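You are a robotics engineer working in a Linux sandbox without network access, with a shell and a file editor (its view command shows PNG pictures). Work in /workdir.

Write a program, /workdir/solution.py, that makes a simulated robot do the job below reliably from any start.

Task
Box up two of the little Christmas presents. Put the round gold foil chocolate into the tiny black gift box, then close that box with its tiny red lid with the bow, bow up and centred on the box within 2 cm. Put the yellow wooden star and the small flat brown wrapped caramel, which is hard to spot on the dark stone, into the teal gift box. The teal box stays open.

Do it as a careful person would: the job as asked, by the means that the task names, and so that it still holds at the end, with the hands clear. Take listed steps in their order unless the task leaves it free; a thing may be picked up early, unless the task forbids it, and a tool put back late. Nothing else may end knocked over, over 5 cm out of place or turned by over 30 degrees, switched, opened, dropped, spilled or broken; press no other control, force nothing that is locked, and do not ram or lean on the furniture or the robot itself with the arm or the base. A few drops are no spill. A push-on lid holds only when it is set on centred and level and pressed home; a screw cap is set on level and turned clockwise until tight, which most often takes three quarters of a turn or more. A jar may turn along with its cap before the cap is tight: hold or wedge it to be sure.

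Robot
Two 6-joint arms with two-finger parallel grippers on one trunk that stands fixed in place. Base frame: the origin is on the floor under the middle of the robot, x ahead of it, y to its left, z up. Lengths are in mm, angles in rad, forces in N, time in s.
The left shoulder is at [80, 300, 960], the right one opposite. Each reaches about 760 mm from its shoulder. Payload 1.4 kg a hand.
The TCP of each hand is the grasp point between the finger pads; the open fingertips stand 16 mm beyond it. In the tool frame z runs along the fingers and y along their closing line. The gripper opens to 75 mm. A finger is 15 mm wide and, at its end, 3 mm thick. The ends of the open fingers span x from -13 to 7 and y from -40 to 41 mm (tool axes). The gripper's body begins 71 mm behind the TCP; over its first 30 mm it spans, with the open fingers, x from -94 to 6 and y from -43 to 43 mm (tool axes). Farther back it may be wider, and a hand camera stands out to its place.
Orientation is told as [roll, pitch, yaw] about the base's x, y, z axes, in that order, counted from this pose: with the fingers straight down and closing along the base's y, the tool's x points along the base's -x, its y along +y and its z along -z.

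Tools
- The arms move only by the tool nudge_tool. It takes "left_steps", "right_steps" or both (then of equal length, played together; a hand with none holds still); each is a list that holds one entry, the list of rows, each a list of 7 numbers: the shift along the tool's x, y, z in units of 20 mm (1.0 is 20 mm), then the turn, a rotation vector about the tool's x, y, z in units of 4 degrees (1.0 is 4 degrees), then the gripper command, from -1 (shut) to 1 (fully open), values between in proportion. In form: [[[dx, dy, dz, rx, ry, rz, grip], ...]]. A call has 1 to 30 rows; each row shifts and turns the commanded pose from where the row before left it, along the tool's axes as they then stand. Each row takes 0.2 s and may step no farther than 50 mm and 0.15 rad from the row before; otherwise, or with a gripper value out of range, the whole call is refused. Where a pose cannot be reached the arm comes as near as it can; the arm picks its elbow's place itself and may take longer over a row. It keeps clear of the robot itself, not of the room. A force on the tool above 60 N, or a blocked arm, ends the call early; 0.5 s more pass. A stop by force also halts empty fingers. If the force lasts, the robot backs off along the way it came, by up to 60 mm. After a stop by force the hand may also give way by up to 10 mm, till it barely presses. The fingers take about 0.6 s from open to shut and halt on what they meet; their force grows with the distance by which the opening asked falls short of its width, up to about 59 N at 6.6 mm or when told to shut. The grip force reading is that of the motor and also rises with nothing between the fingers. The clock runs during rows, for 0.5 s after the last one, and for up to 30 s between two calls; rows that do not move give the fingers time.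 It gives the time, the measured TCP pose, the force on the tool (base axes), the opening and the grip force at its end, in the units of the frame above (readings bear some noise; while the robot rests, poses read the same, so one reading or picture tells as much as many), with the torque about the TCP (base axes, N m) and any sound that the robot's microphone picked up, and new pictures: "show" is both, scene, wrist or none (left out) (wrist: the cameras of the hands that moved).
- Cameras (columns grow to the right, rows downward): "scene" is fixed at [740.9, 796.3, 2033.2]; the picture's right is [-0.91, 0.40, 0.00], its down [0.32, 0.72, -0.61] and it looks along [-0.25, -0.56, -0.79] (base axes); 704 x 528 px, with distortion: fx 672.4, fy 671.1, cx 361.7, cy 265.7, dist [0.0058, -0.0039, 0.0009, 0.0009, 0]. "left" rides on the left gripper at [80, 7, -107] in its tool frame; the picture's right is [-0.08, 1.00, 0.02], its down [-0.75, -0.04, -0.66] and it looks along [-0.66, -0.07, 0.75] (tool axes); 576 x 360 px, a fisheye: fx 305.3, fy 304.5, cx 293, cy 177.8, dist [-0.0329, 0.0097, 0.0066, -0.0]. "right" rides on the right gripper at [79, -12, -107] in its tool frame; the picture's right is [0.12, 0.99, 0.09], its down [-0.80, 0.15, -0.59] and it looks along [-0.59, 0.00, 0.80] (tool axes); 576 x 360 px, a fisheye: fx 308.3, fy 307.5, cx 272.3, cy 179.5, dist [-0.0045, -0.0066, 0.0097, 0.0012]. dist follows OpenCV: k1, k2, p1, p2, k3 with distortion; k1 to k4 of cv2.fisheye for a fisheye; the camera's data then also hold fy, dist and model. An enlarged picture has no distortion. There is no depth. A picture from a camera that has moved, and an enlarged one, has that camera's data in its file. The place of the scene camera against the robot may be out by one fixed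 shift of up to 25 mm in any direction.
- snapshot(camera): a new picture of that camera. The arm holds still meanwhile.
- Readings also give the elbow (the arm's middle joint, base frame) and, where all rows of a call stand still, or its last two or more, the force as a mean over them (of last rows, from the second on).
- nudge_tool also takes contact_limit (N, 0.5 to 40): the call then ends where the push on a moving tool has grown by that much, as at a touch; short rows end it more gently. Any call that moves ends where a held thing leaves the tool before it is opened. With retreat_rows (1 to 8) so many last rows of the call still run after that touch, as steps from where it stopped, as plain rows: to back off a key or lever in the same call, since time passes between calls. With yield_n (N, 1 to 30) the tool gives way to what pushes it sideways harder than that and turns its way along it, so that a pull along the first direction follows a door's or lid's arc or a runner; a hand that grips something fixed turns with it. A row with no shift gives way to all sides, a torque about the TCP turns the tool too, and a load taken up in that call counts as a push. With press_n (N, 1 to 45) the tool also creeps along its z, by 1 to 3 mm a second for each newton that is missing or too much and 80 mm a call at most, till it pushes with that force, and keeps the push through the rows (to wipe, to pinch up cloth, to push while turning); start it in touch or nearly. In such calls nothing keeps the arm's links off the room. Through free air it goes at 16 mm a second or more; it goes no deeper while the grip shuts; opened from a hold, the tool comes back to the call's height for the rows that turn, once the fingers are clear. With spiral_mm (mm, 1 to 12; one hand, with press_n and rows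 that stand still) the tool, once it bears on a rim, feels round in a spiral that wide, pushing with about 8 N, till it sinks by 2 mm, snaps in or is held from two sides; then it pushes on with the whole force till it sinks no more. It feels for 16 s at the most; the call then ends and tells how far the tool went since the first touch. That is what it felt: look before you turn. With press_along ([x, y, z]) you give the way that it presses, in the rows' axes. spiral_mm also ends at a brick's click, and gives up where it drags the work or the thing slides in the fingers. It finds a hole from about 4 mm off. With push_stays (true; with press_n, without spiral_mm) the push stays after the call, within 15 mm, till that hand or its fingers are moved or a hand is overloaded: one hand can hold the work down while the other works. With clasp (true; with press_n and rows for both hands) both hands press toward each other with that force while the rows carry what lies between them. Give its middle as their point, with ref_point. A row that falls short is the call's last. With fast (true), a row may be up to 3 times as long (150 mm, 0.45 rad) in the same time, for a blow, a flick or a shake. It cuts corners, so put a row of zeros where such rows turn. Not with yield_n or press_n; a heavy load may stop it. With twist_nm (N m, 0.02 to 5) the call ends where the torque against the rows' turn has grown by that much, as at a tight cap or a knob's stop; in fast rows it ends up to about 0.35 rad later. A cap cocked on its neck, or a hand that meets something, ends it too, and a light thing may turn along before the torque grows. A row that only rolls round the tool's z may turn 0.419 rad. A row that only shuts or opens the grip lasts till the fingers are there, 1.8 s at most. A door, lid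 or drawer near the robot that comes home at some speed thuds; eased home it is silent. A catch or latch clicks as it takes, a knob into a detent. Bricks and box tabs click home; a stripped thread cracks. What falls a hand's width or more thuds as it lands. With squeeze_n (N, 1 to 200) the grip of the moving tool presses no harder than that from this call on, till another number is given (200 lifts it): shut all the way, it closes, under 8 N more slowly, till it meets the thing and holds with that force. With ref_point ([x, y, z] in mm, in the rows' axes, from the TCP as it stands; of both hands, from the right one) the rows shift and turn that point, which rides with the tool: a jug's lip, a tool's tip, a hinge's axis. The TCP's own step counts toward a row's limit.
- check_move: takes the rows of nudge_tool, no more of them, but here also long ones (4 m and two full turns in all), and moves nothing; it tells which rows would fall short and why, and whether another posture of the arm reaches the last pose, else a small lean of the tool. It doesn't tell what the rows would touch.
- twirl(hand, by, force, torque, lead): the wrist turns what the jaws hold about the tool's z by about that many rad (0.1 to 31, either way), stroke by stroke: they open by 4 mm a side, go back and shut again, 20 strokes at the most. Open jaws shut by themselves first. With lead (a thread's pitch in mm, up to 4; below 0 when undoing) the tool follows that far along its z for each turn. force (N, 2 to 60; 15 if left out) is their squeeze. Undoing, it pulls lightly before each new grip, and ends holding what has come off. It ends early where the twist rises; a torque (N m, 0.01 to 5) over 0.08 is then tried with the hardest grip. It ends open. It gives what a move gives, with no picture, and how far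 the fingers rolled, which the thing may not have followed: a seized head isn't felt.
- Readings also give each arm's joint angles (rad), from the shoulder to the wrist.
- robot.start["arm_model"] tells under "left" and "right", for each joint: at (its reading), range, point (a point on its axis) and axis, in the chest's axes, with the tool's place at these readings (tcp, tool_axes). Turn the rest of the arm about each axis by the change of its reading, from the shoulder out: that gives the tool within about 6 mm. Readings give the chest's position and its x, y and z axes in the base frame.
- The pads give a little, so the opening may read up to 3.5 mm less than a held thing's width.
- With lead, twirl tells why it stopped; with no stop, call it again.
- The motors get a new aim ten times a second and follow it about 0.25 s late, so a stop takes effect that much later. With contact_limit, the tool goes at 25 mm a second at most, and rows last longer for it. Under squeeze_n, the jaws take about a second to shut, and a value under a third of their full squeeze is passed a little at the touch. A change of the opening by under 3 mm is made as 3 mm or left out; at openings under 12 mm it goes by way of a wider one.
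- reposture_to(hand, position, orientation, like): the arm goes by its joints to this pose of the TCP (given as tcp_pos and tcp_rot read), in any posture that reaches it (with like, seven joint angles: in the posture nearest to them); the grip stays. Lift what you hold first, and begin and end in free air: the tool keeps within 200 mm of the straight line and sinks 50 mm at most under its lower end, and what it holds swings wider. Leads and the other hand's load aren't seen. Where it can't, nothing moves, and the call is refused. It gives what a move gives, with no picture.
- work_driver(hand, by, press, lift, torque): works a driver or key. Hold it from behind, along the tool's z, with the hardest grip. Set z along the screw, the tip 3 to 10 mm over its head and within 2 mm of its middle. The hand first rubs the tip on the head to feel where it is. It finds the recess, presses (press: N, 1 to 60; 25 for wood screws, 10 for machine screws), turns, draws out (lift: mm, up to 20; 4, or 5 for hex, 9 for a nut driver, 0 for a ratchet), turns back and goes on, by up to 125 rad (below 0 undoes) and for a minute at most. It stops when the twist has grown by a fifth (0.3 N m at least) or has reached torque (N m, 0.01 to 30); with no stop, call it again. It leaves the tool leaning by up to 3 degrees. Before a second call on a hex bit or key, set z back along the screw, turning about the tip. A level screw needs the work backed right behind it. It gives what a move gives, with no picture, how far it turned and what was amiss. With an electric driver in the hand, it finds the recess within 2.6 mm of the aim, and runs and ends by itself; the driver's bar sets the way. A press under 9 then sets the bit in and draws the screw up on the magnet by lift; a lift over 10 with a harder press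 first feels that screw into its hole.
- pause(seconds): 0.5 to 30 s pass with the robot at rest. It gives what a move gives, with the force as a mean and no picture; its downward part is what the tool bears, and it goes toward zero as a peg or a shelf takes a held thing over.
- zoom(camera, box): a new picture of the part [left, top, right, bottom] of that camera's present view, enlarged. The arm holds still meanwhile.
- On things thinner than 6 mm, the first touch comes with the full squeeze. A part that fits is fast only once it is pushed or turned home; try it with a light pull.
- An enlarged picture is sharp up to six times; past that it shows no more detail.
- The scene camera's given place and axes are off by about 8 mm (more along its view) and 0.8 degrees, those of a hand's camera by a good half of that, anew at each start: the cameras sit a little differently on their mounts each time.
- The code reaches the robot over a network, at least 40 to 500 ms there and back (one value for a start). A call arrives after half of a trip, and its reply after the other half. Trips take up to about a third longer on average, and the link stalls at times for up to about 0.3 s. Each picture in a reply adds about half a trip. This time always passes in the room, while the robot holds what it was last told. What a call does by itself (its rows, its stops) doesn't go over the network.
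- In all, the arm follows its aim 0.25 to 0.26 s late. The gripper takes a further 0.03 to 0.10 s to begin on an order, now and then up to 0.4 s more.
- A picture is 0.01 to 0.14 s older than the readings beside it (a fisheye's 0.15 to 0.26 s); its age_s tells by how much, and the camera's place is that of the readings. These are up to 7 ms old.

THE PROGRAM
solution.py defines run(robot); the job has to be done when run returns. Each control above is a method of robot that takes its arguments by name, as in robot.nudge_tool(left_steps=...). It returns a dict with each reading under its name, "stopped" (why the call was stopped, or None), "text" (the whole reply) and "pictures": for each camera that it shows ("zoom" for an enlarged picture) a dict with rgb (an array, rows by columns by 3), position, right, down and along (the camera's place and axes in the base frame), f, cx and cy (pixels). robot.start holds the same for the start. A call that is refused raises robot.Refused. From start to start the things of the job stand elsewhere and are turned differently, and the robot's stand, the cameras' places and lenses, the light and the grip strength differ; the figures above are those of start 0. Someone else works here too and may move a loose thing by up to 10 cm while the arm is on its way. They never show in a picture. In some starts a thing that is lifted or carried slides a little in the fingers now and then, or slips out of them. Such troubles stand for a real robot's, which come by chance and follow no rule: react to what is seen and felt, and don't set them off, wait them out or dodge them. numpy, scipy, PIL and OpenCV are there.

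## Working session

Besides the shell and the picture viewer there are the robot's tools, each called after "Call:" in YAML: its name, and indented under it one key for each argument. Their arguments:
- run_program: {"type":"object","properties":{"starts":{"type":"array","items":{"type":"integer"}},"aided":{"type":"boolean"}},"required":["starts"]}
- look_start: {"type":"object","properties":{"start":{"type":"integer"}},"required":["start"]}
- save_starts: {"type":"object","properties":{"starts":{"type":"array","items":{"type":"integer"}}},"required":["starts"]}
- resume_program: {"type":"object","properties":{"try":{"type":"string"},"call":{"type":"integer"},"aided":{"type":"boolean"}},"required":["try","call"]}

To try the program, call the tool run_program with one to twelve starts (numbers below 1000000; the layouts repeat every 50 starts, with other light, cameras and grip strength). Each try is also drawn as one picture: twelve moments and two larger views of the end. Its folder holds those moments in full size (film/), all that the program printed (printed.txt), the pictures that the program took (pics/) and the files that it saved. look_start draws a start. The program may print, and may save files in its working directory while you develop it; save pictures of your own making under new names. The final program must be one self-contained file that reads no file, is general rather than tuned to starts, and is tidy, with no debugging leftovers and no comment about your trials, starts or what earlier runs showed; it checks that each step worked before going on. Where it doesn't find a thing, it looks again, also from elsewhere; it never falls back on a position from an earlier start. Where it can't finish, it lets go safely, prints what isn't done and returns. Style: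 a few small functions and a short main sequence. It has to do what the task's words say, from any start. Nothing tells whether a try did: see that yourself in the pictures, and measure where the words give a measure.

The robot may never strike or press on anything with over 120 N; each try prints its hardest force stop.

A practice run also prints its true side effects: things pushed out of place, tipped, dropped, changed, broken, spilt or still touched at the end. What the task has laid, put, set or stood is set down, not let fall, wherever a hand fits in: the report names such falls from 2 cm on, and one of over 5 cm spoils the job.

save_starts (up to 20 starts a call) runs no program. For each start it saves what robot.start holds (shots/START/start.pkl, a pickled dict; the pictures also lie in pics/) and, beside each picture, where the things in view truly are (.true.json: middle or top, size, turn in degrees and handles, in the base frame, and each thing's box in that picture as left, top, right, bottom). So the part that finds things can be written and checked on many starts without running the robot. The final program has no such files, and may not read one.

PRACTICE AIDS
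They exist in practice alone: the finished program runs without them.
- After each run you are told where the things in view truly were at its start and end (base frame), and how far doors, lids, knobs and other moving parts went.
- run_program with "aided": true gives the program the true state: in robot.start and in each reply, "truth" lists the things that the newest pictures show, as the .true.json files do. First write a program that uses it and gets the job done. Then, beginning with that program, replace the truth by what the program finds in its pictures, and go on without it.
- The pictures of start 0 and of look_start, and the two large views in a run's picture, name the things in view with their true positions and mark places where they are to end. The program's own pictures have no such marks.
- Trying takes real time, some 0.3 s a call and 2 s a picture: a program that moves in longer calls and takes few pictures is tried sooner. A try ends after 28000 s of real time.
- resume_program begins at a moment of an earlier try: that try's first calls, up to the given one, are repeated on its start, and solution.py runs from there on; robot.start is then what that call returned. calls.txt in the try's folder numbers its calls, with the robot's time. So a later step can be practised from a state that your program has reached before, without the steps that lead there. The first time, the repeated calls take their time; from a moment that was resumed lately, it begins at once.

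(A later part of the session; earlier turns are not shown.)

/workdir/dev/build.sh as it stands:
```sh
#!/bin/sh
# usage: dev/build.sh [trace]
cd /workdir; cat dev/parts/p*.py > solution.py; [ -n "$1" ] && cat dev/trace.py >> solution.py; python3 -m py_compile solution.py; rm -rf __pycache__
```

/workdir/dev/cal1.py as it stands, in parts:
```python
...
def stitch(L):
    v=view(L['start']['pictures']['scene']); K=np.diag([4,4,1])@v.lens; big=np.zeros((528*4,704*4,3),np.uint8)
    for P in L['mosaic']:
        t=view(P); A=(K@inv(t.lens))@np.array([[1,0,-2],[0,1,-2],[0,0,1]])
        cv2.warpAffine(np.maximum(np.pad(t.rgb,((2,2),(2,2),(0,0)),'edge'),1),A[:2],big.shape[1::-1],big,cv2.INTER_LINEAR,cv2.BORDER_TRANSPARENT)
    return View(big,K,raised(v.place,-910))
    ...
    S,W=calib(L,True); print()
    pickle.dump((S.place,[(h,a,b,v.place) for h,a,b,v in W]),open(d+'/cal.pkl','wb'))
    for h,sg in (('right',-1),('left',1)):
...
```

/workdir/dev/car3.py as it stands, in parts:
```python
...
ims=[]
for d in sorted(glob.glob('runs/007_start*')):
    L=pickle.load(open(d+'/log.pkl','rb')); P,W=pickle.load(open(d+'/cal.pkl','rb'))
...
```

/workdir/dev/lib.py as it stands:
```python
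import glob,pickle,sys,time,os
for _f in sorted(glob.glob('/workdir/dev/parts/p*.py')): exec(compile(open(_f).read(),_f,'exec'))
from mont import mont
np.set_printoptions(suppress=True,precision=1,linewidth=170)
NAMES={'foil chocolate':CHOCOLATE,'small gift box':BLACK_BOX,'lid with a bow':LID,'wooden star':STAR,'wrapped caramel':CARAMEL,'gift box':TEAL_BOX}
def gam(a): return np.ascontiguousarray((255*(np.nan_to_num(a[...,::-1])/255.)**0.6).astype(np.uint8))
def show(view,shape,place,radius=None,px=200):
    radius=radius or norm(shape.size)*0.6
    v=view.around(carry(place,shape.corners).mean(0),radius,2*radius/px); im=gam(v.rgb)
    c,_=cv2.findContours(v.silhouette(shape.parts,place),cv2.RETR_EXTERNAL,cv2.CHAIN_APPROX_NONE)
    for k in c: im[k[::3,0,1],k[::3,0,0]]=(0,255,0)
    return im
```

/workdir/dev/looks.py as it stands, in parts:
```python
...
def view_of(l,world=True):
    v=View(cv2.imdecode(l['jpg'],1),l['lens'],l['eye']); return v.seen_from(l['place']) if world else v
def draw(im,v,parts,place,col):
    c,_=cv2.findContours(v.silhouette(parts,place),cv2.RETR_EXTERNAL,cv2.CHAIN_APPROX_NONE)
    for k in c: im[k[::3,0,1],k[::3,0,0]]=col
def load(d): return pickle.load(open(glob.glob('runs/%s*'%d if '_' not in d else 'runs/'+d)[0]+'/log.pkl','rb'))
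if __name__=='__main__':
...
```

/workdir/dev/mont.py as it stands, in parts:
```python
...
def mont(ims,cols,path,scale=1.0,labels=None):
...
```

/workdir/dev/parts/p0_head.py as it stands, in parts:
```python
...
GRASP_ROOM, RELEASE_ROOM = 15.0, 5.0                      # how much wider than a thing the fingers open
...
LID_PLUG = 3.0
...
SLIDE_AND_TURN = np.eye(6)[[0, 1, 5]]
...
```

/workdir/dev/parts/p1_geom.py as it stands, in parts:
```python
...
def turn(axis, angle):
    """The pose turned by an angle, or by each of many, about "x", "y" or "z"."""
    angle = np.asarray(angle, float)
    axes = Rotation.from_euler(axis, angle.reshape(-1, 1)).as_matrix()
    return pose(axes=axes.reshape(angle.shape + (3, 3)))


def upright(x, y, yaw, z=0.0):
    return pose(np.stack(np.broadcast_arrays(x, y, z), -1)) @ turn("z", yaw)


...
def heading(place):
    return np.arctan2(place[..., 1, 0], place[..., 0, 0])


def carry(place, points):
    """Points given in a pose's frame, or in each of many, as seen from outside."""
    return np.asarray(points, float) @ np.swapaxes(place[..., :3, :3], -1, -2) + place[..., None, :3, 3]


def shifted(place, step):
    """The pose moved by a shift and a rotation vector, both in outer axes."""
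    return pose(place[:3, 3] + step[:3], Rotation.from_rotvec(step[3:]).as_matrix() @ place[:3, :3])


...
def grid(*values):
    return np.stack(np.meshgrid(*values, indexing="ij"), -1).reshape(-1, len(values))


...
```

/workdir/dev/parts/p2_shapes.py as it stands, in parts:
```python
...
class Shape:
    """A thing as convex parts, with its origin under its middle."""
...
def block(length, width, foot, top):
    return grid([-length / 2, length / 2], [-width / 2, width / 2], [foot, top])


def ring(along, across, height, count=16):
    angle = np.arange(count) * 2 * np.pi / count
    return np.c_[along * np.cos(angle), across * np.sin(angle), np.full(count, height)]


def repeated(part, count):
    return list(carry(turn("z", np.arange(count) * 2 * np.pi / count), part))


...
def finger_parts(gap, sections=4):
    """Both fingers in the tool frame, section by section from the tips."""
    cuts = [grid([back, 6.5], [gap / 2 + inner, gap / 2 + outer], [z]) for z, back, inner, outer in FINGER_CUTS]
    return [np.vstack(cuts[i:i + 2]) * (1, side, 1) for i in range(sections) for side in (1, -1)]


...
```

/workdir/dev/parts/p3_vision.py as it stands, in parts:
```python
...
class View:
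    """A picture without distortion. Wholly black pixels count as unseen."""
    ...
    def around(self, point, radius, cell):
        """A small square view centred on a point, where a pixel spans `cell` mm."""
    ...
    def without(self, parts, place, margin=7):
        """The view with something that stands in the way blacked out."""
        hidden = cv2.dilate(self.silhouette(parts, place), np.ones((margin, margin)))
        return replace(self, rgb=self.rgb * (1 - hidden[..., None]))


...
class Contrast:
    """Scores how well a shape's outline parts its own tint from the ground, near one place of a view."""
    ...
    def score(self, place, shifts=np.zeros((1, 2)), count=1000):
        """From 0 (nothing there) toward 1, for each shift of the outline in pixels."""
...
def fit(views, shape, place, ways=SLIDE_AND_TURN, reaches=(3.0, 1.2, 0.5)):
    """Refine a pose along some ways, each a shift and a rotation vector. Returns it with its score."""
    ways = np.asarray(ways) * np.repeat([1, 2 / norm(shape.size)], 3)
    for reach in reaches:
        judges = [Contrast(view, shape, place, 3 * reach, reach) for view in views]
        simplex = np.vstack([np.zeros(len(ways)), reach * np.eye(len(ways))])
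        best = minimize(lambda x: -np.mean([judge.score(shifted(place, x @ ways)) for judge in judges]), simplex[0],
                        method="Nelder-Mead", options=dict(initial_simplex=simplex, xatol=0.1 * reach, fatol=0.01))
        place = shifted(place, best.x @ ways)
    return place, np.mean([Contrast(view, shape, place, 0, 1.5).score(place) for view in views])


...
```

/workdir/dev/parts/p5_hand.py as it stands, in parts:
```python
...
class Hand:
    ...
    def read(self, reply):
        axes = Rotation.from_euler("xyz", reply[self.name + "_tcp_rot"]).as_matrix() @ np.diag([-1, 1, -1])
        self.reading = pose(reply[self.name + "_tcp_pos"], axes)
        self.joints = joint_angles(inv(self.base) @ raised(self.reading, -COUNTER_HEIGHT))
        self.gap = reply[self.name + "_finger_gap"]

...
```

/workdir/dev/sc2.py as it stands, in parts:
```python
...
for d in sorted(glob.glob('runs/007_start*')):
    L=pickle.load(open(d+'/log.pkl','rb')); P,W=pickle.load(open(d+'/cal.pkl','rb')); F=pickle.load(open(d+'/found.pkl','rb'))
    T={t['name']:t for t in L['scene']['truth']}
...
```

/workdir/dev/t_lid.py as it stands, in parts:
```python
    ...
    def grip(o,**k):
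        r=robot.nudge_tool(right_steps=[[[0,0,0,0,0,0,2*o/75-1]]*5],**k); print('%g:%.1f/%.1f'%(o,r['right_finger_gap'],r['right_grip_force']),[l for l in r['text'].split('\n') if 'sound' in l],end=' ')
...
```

Call:
run_program:
  starts: [3]
  aided: true

```text
start 3: the program ran to its end; ended at 74 s after 40 calls; force stops 0; side effects: none; picture: runs/016_start3/film.png
truly, at the start (base frame, mm): foil chocolate middle [530.0, -177.0, 919.0], turned -47.0 degrees; small gift box middle [498.0, -419.0, 924.0], turned 139.0 degrees; lid with a bow middle [442.0, -177.0, 920.0], turned 48.0 degrees; wooden star middle [445.0, 259.0, 919.0], turned 51.0 degrees; gift box middle [487.0, 126.0, 942.0], turned 76.0 degrees; wrapped caramel middle [516.0, -48.0, 920.0], turned 66.0 degrees; front packing tape middle [619.0, -409.0, 996.0], turned -95.0 degrees; marker pen middle [695.0, -217.0, 919.0], turned -105.0 degrees; top kitchen chest drawer middle [657.0, -114.0, 779.0], slid to 0.0 (shut 0.0, open 585.0); mug middle [681.0, 182.0, 960.0], turned -154.0 degrees; marker cap middle [744.0, -232.0, 919.0], turned -105.0 degrees
truly, at the end (base frame, mm): foil chocolate middle [530.0, -177.0, 919.0], turned -47.0 degrees; small gift box middle [498.0, -419.0, 924.0], turned 139.0 degrees; lid with a bow middle [424.0, -128.0, 920.0], turned 46.0 degrees; wooden star middle [445.0, 259.0, 919.0], turned 51.0 degrees; gift box middle [487.0, 126.0, 942.0], turned 76.0 degrees; wrapped caramel middle [516.0, -48.0, 920.0], turned 66.0 degrees; top kitchen chest drawer middle [657.0, -114.0, 779.0], slid to 0.0 (shut 0.0, open 585.0); teaspoon middle [792.0, -11.0, 916.0], turned -166.0 degrees; marker pen middle [695.0, -217.0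, 919.0], turned -105.0 degrees; mug middle [681.0, 182.0, 960.0], turned -154.0 degrees; marker cap middle [744.0, -232.0, 919.0], turned -105.0 degrees; fruit coaster middle [815.0, 23.0, 913.0], turned -156.0 degrees; second kitchen chest drawer middle [657.0, -114.0, 635.0], slid to 0.0 (shut 0.0, open 585.0); ribbon middle [845.0, 135.0, 912.0]; front packing tape middle [619.0, -409.0, 996.0], turned -95.0 degrees; wrapped chocolate sticks middle [906.0, 59.0, 925.0], turned -95.0 degrees
truly, parts that move: top kitchen chest drawer slides from 0 (shut) to 585 (open) mm: 0 at the start, 0 to 0 on the way, 0 at the end; second kitchen chest drawer slides from 0 (shut) to 585 (open) mm: 0 at the start, 0 to 0 on the way, 0 at the end
[459.2 122.5 0.0 y76 t0] 0.71))
    search star (([418.7 254.5 0.0 y-4 t0] 0.79) ([422.2 -201.8 0.0 y26 t0] 0.25))
    search lid (([410.6 -185.7 0.0 y40 t0] 0.83) ([774.9 -10.3 0.0 y147 t0] 0.38))
    search black box (([466.4 -427.1 0.0 y139 t0] 0.82) ([722.4 -211.9 0.0 y167 t0] 0.29))
    search chocolate (([499.8 -183.5 0.0 y-22 t0] 0.81) ([499.9 -183.4 0.0 y-3 t0] 0.81))
    search caramel (([488.3 -50.6 0.0 y137 t0] 0.59) ([775.6 44.2 0.0 y23 t0] 0.51))
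skip -100
      look8 [416.2 -195.2 51.1 y120 t35] reg 116 [ 2.7  2.5 -0.7]
      look9 [420.2 -191.9 52.8 y137 t45] reg 118 [-0.2  0.2 -0.9]
      look10 [422.3 -187.8 84.0 y170 t7] reg 125 [-1.  -1.2  0.8]
      look11 [423.1 -187.6 54.0 y-180 t40] reg 118 [-0.5 -0.5 -1.5]
      look12 [418.4 -177.5 52.3 y-132 t46] reg 103 [ 0.  -0.8 -0.2]
skip 48
      look13 [413.8 -176.9 58.6 y-96 t30] reg 87 [ 1.  -1.9  0.8]
skip 125
skip -40
skip 0
      look14 [494.9 -44.7 55.2 y-129 t40] reg 100 [ 1.6 -0.9 -1.3]
skip 90
                                                                                                                                                                                                                                                                                                                                                                                                                                                                                                                                                                                                                                                                                                                                                                                                                                                                                                                                                                                                                                                                                                                                                                                                                                                                                                                                                                                                                                                                                                                                                             real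 79 s cpu 12
```

```bash
cd /workdir && grep -E "look|skip|Err" runs/016_start3/printed.txt | sed 's/   */ /g'; cat > dev/lid2.py <<'E'
import sys; sys.path.insert(0,'dev')
from looks import *
L=load('016'); P=L['scenes'][0]['places']; ims=[]
for i,l in enumerate(L['looks'][8:]):
    n='lid' if norm(l['place'][:2,3]-P['lid'][:2,3])<50 else 'caramel'; r=36 if n=='lid' else 52
    ims.append(gam(view_of(l).around(P[n][:3,3]+(0,0,9),r,r/200).rgb)[::-1,::-1][:400,:400])
mont(ims,4,'view/a.png')
E
python3 dev/lid2.py
```

```text
skip -100
 look8 [416.2 -195.2 51.1 y120 t35] reg 116 [ 2.7 2.5 -0.7]
 look9 [420.2 -191.9 52.8 y137 t45] reg 118 [-0.2 0.2 -0.9]
 look10 [422.3 -187.8 84.0 y170 t7] reg 125 [-1. -1.2 0.8]
 look11 [423.1 -187.6 54.0 y-180 t40] reg 118 [-0.5 -0.5 -1.5]
 look12 [418.4 -177.5 52.3 y-132 t46] reg 103 [ 0. -0.8 -0.2]
skip 48
 look13 [413.8 -176.9 58.6 y-96 t30] reg 87 [ 1. -1.9 0.8]
skip 125
skip -40
skip 0
 look14 [494.9 -44.7 55.2 y-129 t40] reg 100 [ 1.6 -0.9 -1.3]
skip 90
```

View /workdir/view/a.png

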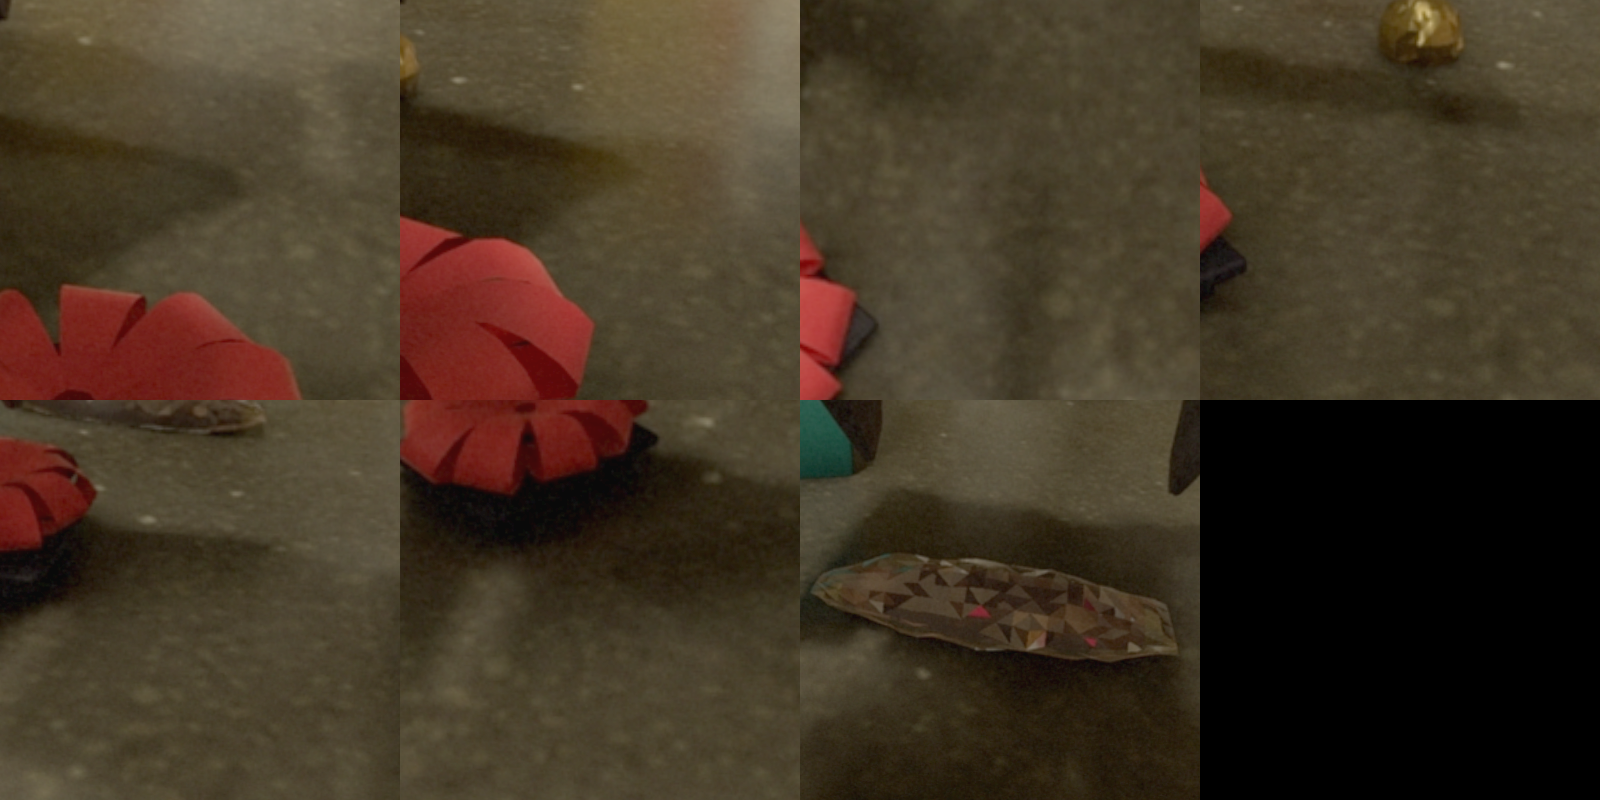

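```bash
cd /workdir && cat > dev/lid3.py <<'E'
import sys; sys.path.insert(0,'dev')
from looks import *
A=load('016'); B=load('013')
def vw(l): return view_of(l).without(finger_parts(l['gap']),l['place'],7)
def scene(L): s=L['scenes'][0]; return View(cv2.imdecode(s['jpg'],1),s['lens'],s['place'])
G=[([vw(l) for l in A['looks'][8:14]],[392.6,-136.7,46]),([vw(B['looks'][i]) for i in (22,24,26)]+[scene(B)],[411,-183,48])]
def model(x):
    a,z1,z2,z3,z4,k1,k3,k4,L,W,p0,p1,e=x
    bow=np.vstack([ring(a*k,a*k*e,z,20) for k,z in ((k1,z1),(1,z2),(k3,z3),(k4,z4))]); plate=block(L,W,p0,p1)
    return Shape('bow',[bow],(5,-5,0)),Shape('all',[bow,plate],(1,-6,4))
x0=np.array([29,9,12,17,20,.9,.9,.6,50,36,4,7,.76]); sc=np.array([1,1,1,1,1,.04,.04,.04,2,2,1,1,.03])
J=[[[Contrast(v,s,upright(*p[:2],np.radians(p[2])),8,r) for v in V for s in model(x0)] for V,p in G] for r in (2.5,1.0)]
def f(u,k):
    m=model(x0+u[4:]*sc); t=0
    for (V,p),js,d in zip(G,J[k],u[:4].reshape(2,2)):
        for i,j in enumerate(js): j.shape=m[i%2]; t+=j.score(upright(*(p[:2]+d),np.radians(p[2])))[0]
    return -t/20+0.0003*np.sum(u[4:]**2)
u=np.zeros(17); rng=np.random.default_rng(0)
for k in (0,1):
    b=f(u,k)
    for it in range(2500):
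        w=u+rng.normal(0,.6,17)*(rng.random(17)<.2); c=f(w,k)
        if c<b: u,b=w,c
    np.set_printoptions(precision=2); print(b,u[:4],x0+u[4:]*sc)
ims=[]
for (V,p),d in zip(G,u[:4].reshape(2,2)):
    P=upright(*(p[:2]+d),np.radians(p[2]))
    for v in V:
        v=v.around(P[:3,3]+(0,0,9),36,36/160); im=gam(v.rgb*1.5)[:320,:320]; im=gam(np.minimum(v.rgb*1.6,255))
        for s,c in zip(model(x0+u[4:]*sc),((0,255,0),(255,255,0))): draw(im,v,s.parts,P,c)
        ims.append(im[::-1,::-1])
mont(ims,5,'view/a.png')
E
python3 dev/lid3.py
```

```text
-0.7461966401326317 [0.97 3.04 0.69 1.33] [29.19  9.78 11.91 16.8  20.19  0.88  0.94  0.6  46.51 36.47  1.36  7.28  0.75]
-0.6644346586146811 [1.16 3.99 0.45 1.1 ] [29.57 10.41 12.59 16.41 20.78  0.89  0.94  0.64 48.63 37.29  3.42  7.85  0.75]
```

View /workdir/view/a.png

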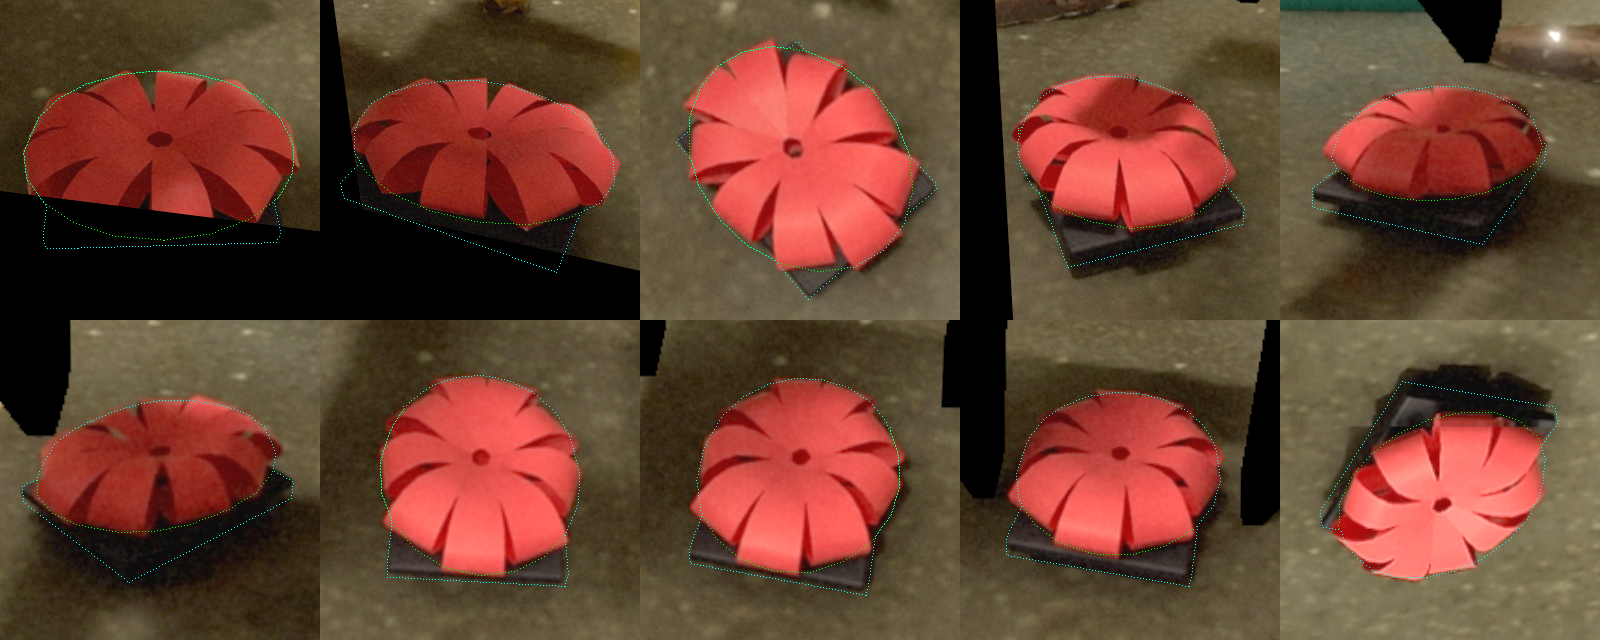

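```bash
cd /workdir && cat > dev/lid4.py <<'E'
import sys; sys.path.insert(0,'dev')
from looks import *
import cal1
A=load('016'); B=load('013')
def vw(l): return view_of(l).without(finger_parts(l['gap']),l['place'],7)
def scene(L): s=L['scenes'][0]; return View(cv2.imdecode(s['jpg'],1),s['lens'],s['place'])
D=[(vw(l),[393.7,-133,46]) for l in A['looks'][10:14]]+[(v,[411.4,-182,48]) for v in [vw(B['looks'][i]) for i in (22,24,26)]+[scene(B)]]
for d in sorted(glob.glob('runs/007_start*')):
    L=pickle.load(open(d+'/log.pkl','rb')); P,W=pickle.load(open(d+'/cal.pkl','rb')); F=pickle.load(open(d+'/found.pkl','rb'))['lid with a bow']
    T={t['name']:t for t in L['scene']['truth']}; s=cal1.stitch(L)
    if F is not None: D.append((View(s.rgb,s.lens,P),[*F[:2,3],T['lid with a bow']['yaw']]))
def fit2(v,shapes,place):
    ways=SLIDE_AND_TURN*np.repeat([1,2/75],3)
    for reach in (3,1.2,.5):
        J=[Contrast(v,s,place,3*reach,reach) for s in shapes]; sx=np.vstack([np.zeros(3),reach*np.eye(3)])
        b=minimize(lambda x:-np.mean([j.score(shifted(place,x@ways)) for j in J]),sx[0],method='Nelder-Mead',options=dict(initial_simplex=sx,xatol=.1*reach,fatol=.01)); place=shifted(place,b.x@ways)
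    return place,np.mean([Contrast(v,s,place,0,1.).score(place) for s in shapes])
bow=np.vstack([ring(r,.75*r,z,20) for r,z in ((26.2,10.3),(29.4,12.6),(27.7,16.4),(19,20.5))]); plate=block(48.5,35.5,4.2,7.5)
petal=np.array([(r,y*w,z) for r,w,z in ((0,1,14),(25,6.8,10.2),(28.6,7.4,12.5),(27,7.2,16.4),(18,5.5,20.3)) for y in (1,-1)])
pet=[carry(turn('z',np.pi/2),p)*(1,.76,1) for p in repeated(petal,9)]
for name,parts,tint,starts in (('ell',[bow],(1,-6,4),(-10,10)),('ell2',[bow],(0,-6,4),(-10,10)),('pet',pet,(1,-6,4),(-10,0,10,170,180,190)),('petonly',pet,None,(-10,0,10,170,180,190))):
    S=[Shape('a',parts,(5,-5,0))]+([Shape('b',parts+[plate],tint)] if tint else []); o=[]
    for v,p in D:
        F=max((fit2(v,S,upright(p[0]+1,p[1]-1,np.radians(p[2]+d+3))) for d in starts),key=lambda f:f[1]); o.append([(np.degrees(heading(F[0]))-p[2]+90)%180-90,*(F[0][:2,3]-p[:2])])
    o=np.array(o); print(name,o[:,0],o[:8,1:].std(0))
E
python3 dev/lid4.py
```

```text
ell [-0.5  1.2 -2.8  0.3 -0.5 -0.6 -2.5  0.7  0.1  0.4 -1.2 -1.3  1.2 -0.4 -1.4  0.   1.1  0.4  0.8 -0.5] [0.3 0.6]
ell2 [ 0.4  1.  -1.2  0.3 -0.5 -0.3  0.7  2.4 -0.6  0.9  4.  -1.3  2.1 -0.7  0.1  0.1 -0.4  0.5 -0.3 -0.4] [0.3 0.7]
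pet [ 7.3 -0.7 -6.   4.3  0.9 -1.2 -1.4  1.4  6.4  7.9  7.8  2.3  8.3  8.3  4.8  6.6  6.8 -0.4  7.6 -2.1] [0.4 0.5]
petonly [ 8.  -0.3 -6.7  6.6  3.3 -2.1 -2.4 -3.6  6.6  9.2  7.8  7.5  8.7  6.7  5.2  6.3  6.7  5.3  7.6 -6.1] [0.4 0.4]
```

```bash
cd /workdir && cat > dev/ed.py <<'E'
import glob
def ed(part,*pairs):
    f=glob.glob('/workdir/dev/parts/%s*.py'%part)[0] if '/' not in part else part; s=open(f).read()
    for a,b in zip(pairs[::2],pairs[1::2]):
        assert s.count(a)==1,(part,s.count(a),a); s=s.replace(a,b)
    open(f,'w').write(s)
E
python3 - <<'E'
import sys; sys.path.insert(0,'/workdir/dev')
from ed import ed
ed('p2','''    grips: list''','''    patch: "Shape" = None  # a part with a tint of its own that is easier to spot
    grips: list''','''    squeeze: float = 0.0
''','''    squeeze: float = 5.0
    pinch: float = np.inf  # how far the fingers may close beyond the touch
''','''LID = Shape("lid", [np.vstack([ring(28, 21, 9), ring(26, 19.5, 15), ring(18, 13.5, 19.5)])], (5, -5, 0), sure=0.35,''','''BOW = np.vstack([ring(r, 0.75 * r, z) for r, z in ((26.2, 10.3), (29.4, 12.6), (27.7, 16.4), (19, 20.4))])
LID = Shape("lid", [block(48.5, 35.5, LID_PLUG, 7.5), BOW], (1, -6, 4), sure=0.4, patch=Shape("bow", [BOW], (5, -5, 0)),''',
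'slant=0.08, squeeze=6)','slant=0.08, pinch=5)','slant=0.35, squeeze=5)','slant=0.35)','slant=0.25, squeeze=5)','slant=0.25)',
'squeeze=15,','squeeze=22,',
'''grips=[(-6 * np.cos(yaw), -6 * np.sin(yaw), yaw + flip, 42) for yaw in np.arange(5) * 0.4 * np.pi for flip in (0, np.pi)])''',
'''grips=[(-back * np.cos(yaw), -back * np.sin(yaw), yaw + flip, 44)
                    for back, yaw, flip in grid([19, 27], np.arange(5) * 0.4 * np.pi, [0, np.pi])])''')
ed('p0','LID_PLUG = 3.0','LID_PLUG = 4.2')
ed('p3','''    for reach in reaches:
        judges = [Contrast(view, shape, place, 3 * reach, reach) for view in views]''','''    sights = [(view, part) for view in views for part in (shape, shape.patch) if part]
    for reach in reaches:
        judges = [Contrast(*sight, place, 3 * reach, reach) for sight in sights]''',
'Contrast(view, shape, place, 0, 1.5).score(place) for view in views','Contrast(*sight, place, 0, 1.5).score(place) for sight in sights',
'judge = Contrast(view, shape, upright','judge = Contrast(view, shape.patch or shape, upright')
ed('p7','hand.grip(0, squeeze_n','hand.grip(max(width - thing.pinch, 0), squeeze_n','max(gate, 8), 1.2, RELEASE_ROOM)','max(gate, 8), 1.2, 20 if thing is LID else RELEASE_ROOM)')
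E
dev/build.sh t
```

```text
(no output)
```

Call:
run_program:
  starts: [3]
  aided: true

```text
start 3: the program ran to its end; ended at 96 s after 72 calls; force stops 0; side effects: ring box lid is still touched; picture: runs/017_start3/film.png
truly, at the start (base frame, mm): foil chocolate middle [530.0, -177.0, 919.0], turned -47.0 degrees; small gift box middle [498.0, -419.0, 924.0], turned 139.0 degrees; lid with a bow middle [442.0, -177.0, 920.0], turned 48.0 degrees; wooden star middle [445.0, 259.0, 919.0], turned 51.0 degrees; gift box middle [487.0, 126.0, 942.0], turned 76.0 degrees; wrapped caramel middle [516.0, -48.0, 920.0], turned 66.0 degrees; front packing tape middle [619.0, -409.0, 996.0], turned -95.0 degrees; marker pen middle [695.0, -217.0, 919.0], turned -105.0 degrees; top kitchen chest drawer middle [657.0, -114.0, 779.0], slid to 0.0 (shut 0.0, open 585.0); mug middle [681.0, 182.0, 960.0], turned -154.0 degrees; marker cap middle [744.0, -232.0, 919.0], turned -105.0 degrees
truly, at the end (base frame, mm): foil chocolate middle [499.0, -418.0, 923.0], turned -43.0 degrees; small gift box middle [498.0, -419.0, 924.0], turned 139.0 degrees; lid with a bow middle [441.0, -176.0, 920.0], turned 48.0 degrees; wooden star middle [445.0, 259.0, 919.0], turned 51.0 degrees; gift box middle [487.0, 126.0, 942.0], turned 76.0 degrees; wrapped caramel middle [516.0, -48.0, 920.0], turned 66.0 degrees; marker pen middle [695.0, -217.0, 919.0], turned -105.0 degrees; top kitchen chest drawer middle [657.0, -114.0, 779.0], slid to 0.0 (shut 0.0, open 585.0); front packing tape middle [619.0, -409.0, 996.0], turned -95.0 degrees; marker cap middle [744.0, -232.0, 919.0], turned -105.0 degrees; teaspoon middle [792.0, -11.0, 916.0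], turned -166.0 degrees; second kitchen chest drawer middle [657.0, -114.0, 635.0], slid to 0.0 (shut 0.0, open 585.0); brown parcel end middle [771.0, -395.0, 996.0], turned -95.0 degrees; fruit coaster middle [815.0, 23.0, 913.0], turned -156.0 degrees; top packing tape middle [769.0, -422.0, 1081.0], turned -95.0 degrees; mug middle [681.0, 182.0, 960.0], turned -154.0 degrees
truly, parts that move: top kitchen chest drawer slides from 0 (shut) to 585 (open) mm: 0 at the start, 0 to 0 on the way, 0 at the end; second kitchen chest drawer slides from 0 (shut) to 585 (open) mm: 0 at the start, 0 to 0 on the way, 0 at the end
~~~~~~~~^^^^^^^^^^^^
  File "solution.py", line 891, in pack
    self.pick(hand, thing, grasp, width)
    ~~~~~~~~~^^^^^^^^^^^^^^^^^^^^^^^^^^^
  File "solution.py", line 924, in g
    r = f(*a, **k)
  File "solution.py", line 847, in pick
    hand.grip(max(width - thing.pinch, 0), squeeze_n=thing.squeeze)
    ~~~~~~~~~^^^^^^^^^^^^^^^^^^^^^^^^^^^^^^^^^^^^^^^^^^^^^^^^^^^^^^
  File "solution.py", line 952, in _gr
    _grip(h, o, **k); print('    grip %.1f -> gap %.1f force %.1f' % (o, h.gap, _state['reply'][h.name + '_grip_force']), _short(h.place))
    ~~~~~^^^^^^^^^^^
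  File "solution.py", line 573, in grip
    self.send(np.zeros((3, 6)), **options)
    ~~~~~~~~~^^^^^^^^^^^^^^^^^^^^^^^^^^^^^
  File "solution.py", line 547, in send
    raise Setback(f"the {self.name} arm stopped: {reply['stopped'] or 'out of reach'}")
<run_path>.Setback: the right arm stopped: stopped in row 3 (right hand): the held thing left the tool; the commanded pose is now the measured one
CRASH
                                                                                                                                                                                                                                                                                                                                                                                                                                                                                                                                                                                                                                                                                                                                                                                                                                                                                                                                                                                                                                                                                                                                                                                                                                                                                                                                                                                                                                                                                                                                                             real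 102 s cpu 16
```

```bash
cd /workdir && cat runs/017_start3/printed.txt | sed 's/   */ /g' | grep -v '^ File\|^ ~\|^ self\|^ r =' | cut -c1-130 | tail -n +36 | head -90
```

```text
#59 pick . right lid [4.3 -0.0 19.3 y-0 t22] 44.00
 look21 [409.7 -186.0 75.2 y-131 t25] reg 119 [1.5 1.5 0.9]
 search lid (([411.2 -181.9 0.0 y47 t0] 0.73) ([405.6 -178.7 0.0 y143 t0] 0.27))
 look22 [407.5 -185.9 64.9 y-133 t23] reg 102 [0.2 0.1 0.7]
 look23 [409.9 -185.1 54.5 y-133 t22] reg 99 [0.1 0.2 0.1]
 look24 [407.4 -185.7 44.0 y-133 t22] reg 89 [ 0.4 -0.4 -0.2]
#67 touch_down . right [408.2 -185.1 19.3 y-133 t22]
 look25 [407.5 -184.3 20.1 y-133 t22] reg 74 [ 0. -0. -0.2]
SETBACK #72 the right arm stopped: stopped in row 3 (right hand): the held thing left the tool; the commanded pose is now the meas
Traceback (most recent call last):
<run_path>.Setback: the right arm stopped: stopped in row 3 (right hand): the held thing left the tool; the commanded pose is now 
CRASH
 real 102 s cpu 16
```

```bash
cd /workdir && wc -l dev/parts/* && cat dev/build.sh dev/ed.py dev/trace.py
```

```text
   37 dev/parts/p0_head.py
   75 dev/parts/p1_geom.py
   94 dev/parts/p2_shapes.py
  128 dev/parts/p3_vision.py
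  161 dev/parts/p4_counter.py
  113 dev/parts/p5_hand.py
  123 dev/parts/p6_plan.py
  173 dev/parts/p7_task.py
  904 total
#!/bin/sh
# usage: dev/build.sh [trace]
cd /workdir; cat dev/parts/p*.py > solution.py; [ -n "$1" ] && cat dev/trace.py >> solution.py; python3 -m py_compile solution.py; rm -rf __pycache__
import glob
def ed(part,*pairs):
    f=glob.glob('/workdir/dev/parts/%s*.py'%part)[0] if '/' not in part else part; s=open(f).read()
    for a,b in zip(pairs[::2],pairs[1::2]):
        assert s.count(a)==1,(part,s.count(a),a); s=s.replace(a,b)
    open(f,'w').write(s)


# ======== dev tracing
import pickle, time as _time, traceback
np.set_printoptions(suppress=True, precision=1, linewidth=170)
LOG = {'looks': [], 'scenes': []}
_state = {'tag': '', 'truth': {}, 'n': 0, 'reply': None}
def _short(a):
    if isinstance(a, (Shape, Hand)): return a.name
    if isinstance(a, np.ndarray) and a.shape == (4, 4): return '[%.1f %.1f %.1f y%.0f t%.0f]' % (*a[:3, 3], np.degrees(heading(a)), np.degrees(np.arccos(min(1, abs(a[2, 2])))))
    if isinstance(a, (bool, np.bool_)) or a is None: return str(a)
    if isinstance(a, (float, int, np.floating)): return '%.2f' % a
    if isinstance(a, (tuple, list)): return '(' + ' '.join(_short(x) for x in a[:5]) + ')'
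    return '.'
def _wrap(owner, name, before=False):
    f = getattr(owner, name, None) if owner else globals().get(name)
    if f is None: return
    def g(*a, **k):
        if before: _state['tag'] = name; print('#%d' % _state['n'], name, ' '.join(map(_short, a)))
        r = f(*a, **k)
        if not before: print('   ', name, ' '.join(map(_short, a)), '->', _short(r))
        return r
    setattr(owner, name, g) if owner else globals().update({name: g})
for _n in 'pick stage seat release touch_down take_stock recover look_around inspect draw_closer'.split(): _wrap(Bench, _n, True)
for _n in 'best_seat is_packed'.split(): _wrap(Bench, _n)
_wrap(None, 'plan_move')
_search = search
def search(view, shape, *a, **k):
    r = _search(view, shape, *a, **k); print('    search', shape.name, _short(r[:2])); return r
_reg = Counter.register
def _r(s, v, *a, **k):
    r = _reg(s, v, *a, **k); _state['reg'] = (len(r[1]), step_between(v.place, r[0].place)[:3]) if r else None; return r
Counter.register = _r
_glance = Hand.glance
def _g(h):
    v = _glance(h)
    LOG['looks'].append(dict(tag=_state['tag'], n=_state['n'], hand=h.name, jpg=cv2.imencode('.png', v.rgb)[1], lens=v.lens, eye=v.place, gap=h.gap, joints=h.joints, place=h.place,
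                             load=h.load and h.load.name, hold=h.hold.copy(), truth=dict(_state['truth'])))
    return v
Hand.glance = _g
_look = Bench.look
def _l(b, h, *a, **k):
    v = _look(b, h, *a, **k); LOG['looks'][-1].update(place=h.place, places={s.name: p for s, p in b.places.items()})
    print('      look%d' % (len(LOG['looks']) - 1), _short(h.place), 'reg', *(_state['reg'] or ['NONE'])); return v
Bench.look = _l
_grip = Hand.grip
def _gr(h, o, **k):
    _grip(h, o, **k); print('    grip %.1f -> gap %.1f force %.1f' % (o, h.gap, _state['reply'][h.name + '_grip_force']), _short(h.place))
Hand.grip = _gr
_ff = Hand.find_fingers
def _f(h): _ff(h); print('mount', h.name, h.mount[:3, 3])
Hand.find_fingers = _f
_ts = Bench.take_stock
def _t(b, *a, **k):
    try: return _ts(b, *a, **k)
    finally:
        v = b.counter.view; LOG['scenes'].append(dict(jpg=cv2.imencode('.png', v.rgb)[1], lens=v.lens, place=v.place, places={s.name: p for s, p in b.places.items()}))
Bench.take_stock = _t
_si = Setback.__init__
def _s(e, *a): _si(e, *a); print('SETBACK #%d' % _state['n'], *a)
Setback.__init__ = _s
class _Spy:
    def __init__(s, r): s._r = r
    def __getattr__(s, n):
        f = getattr(s._r, n)
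        if n in ('start', 'Refused'): return f
        def g(**k):
            r = f(**k); _state['n'] += 1
            if n == 'nudge_tool': _state['reply'] = r
            _state['truth'] = {t['name']: t for t in r.get('truth', [])}
            return r
        return g
_run = run
def run(robot):
    t0 = _time.time()
    try: _run(_Spy(robot))
    except Exception: traceback.print_exc(); print('CRASH')
    pickle.dump(LOG, open('log.pkl', 'wb')); print(' ' * 1500, 'real %.0f s cpu %.0f' % (_time.time() - t0, _time.process_time()))
```

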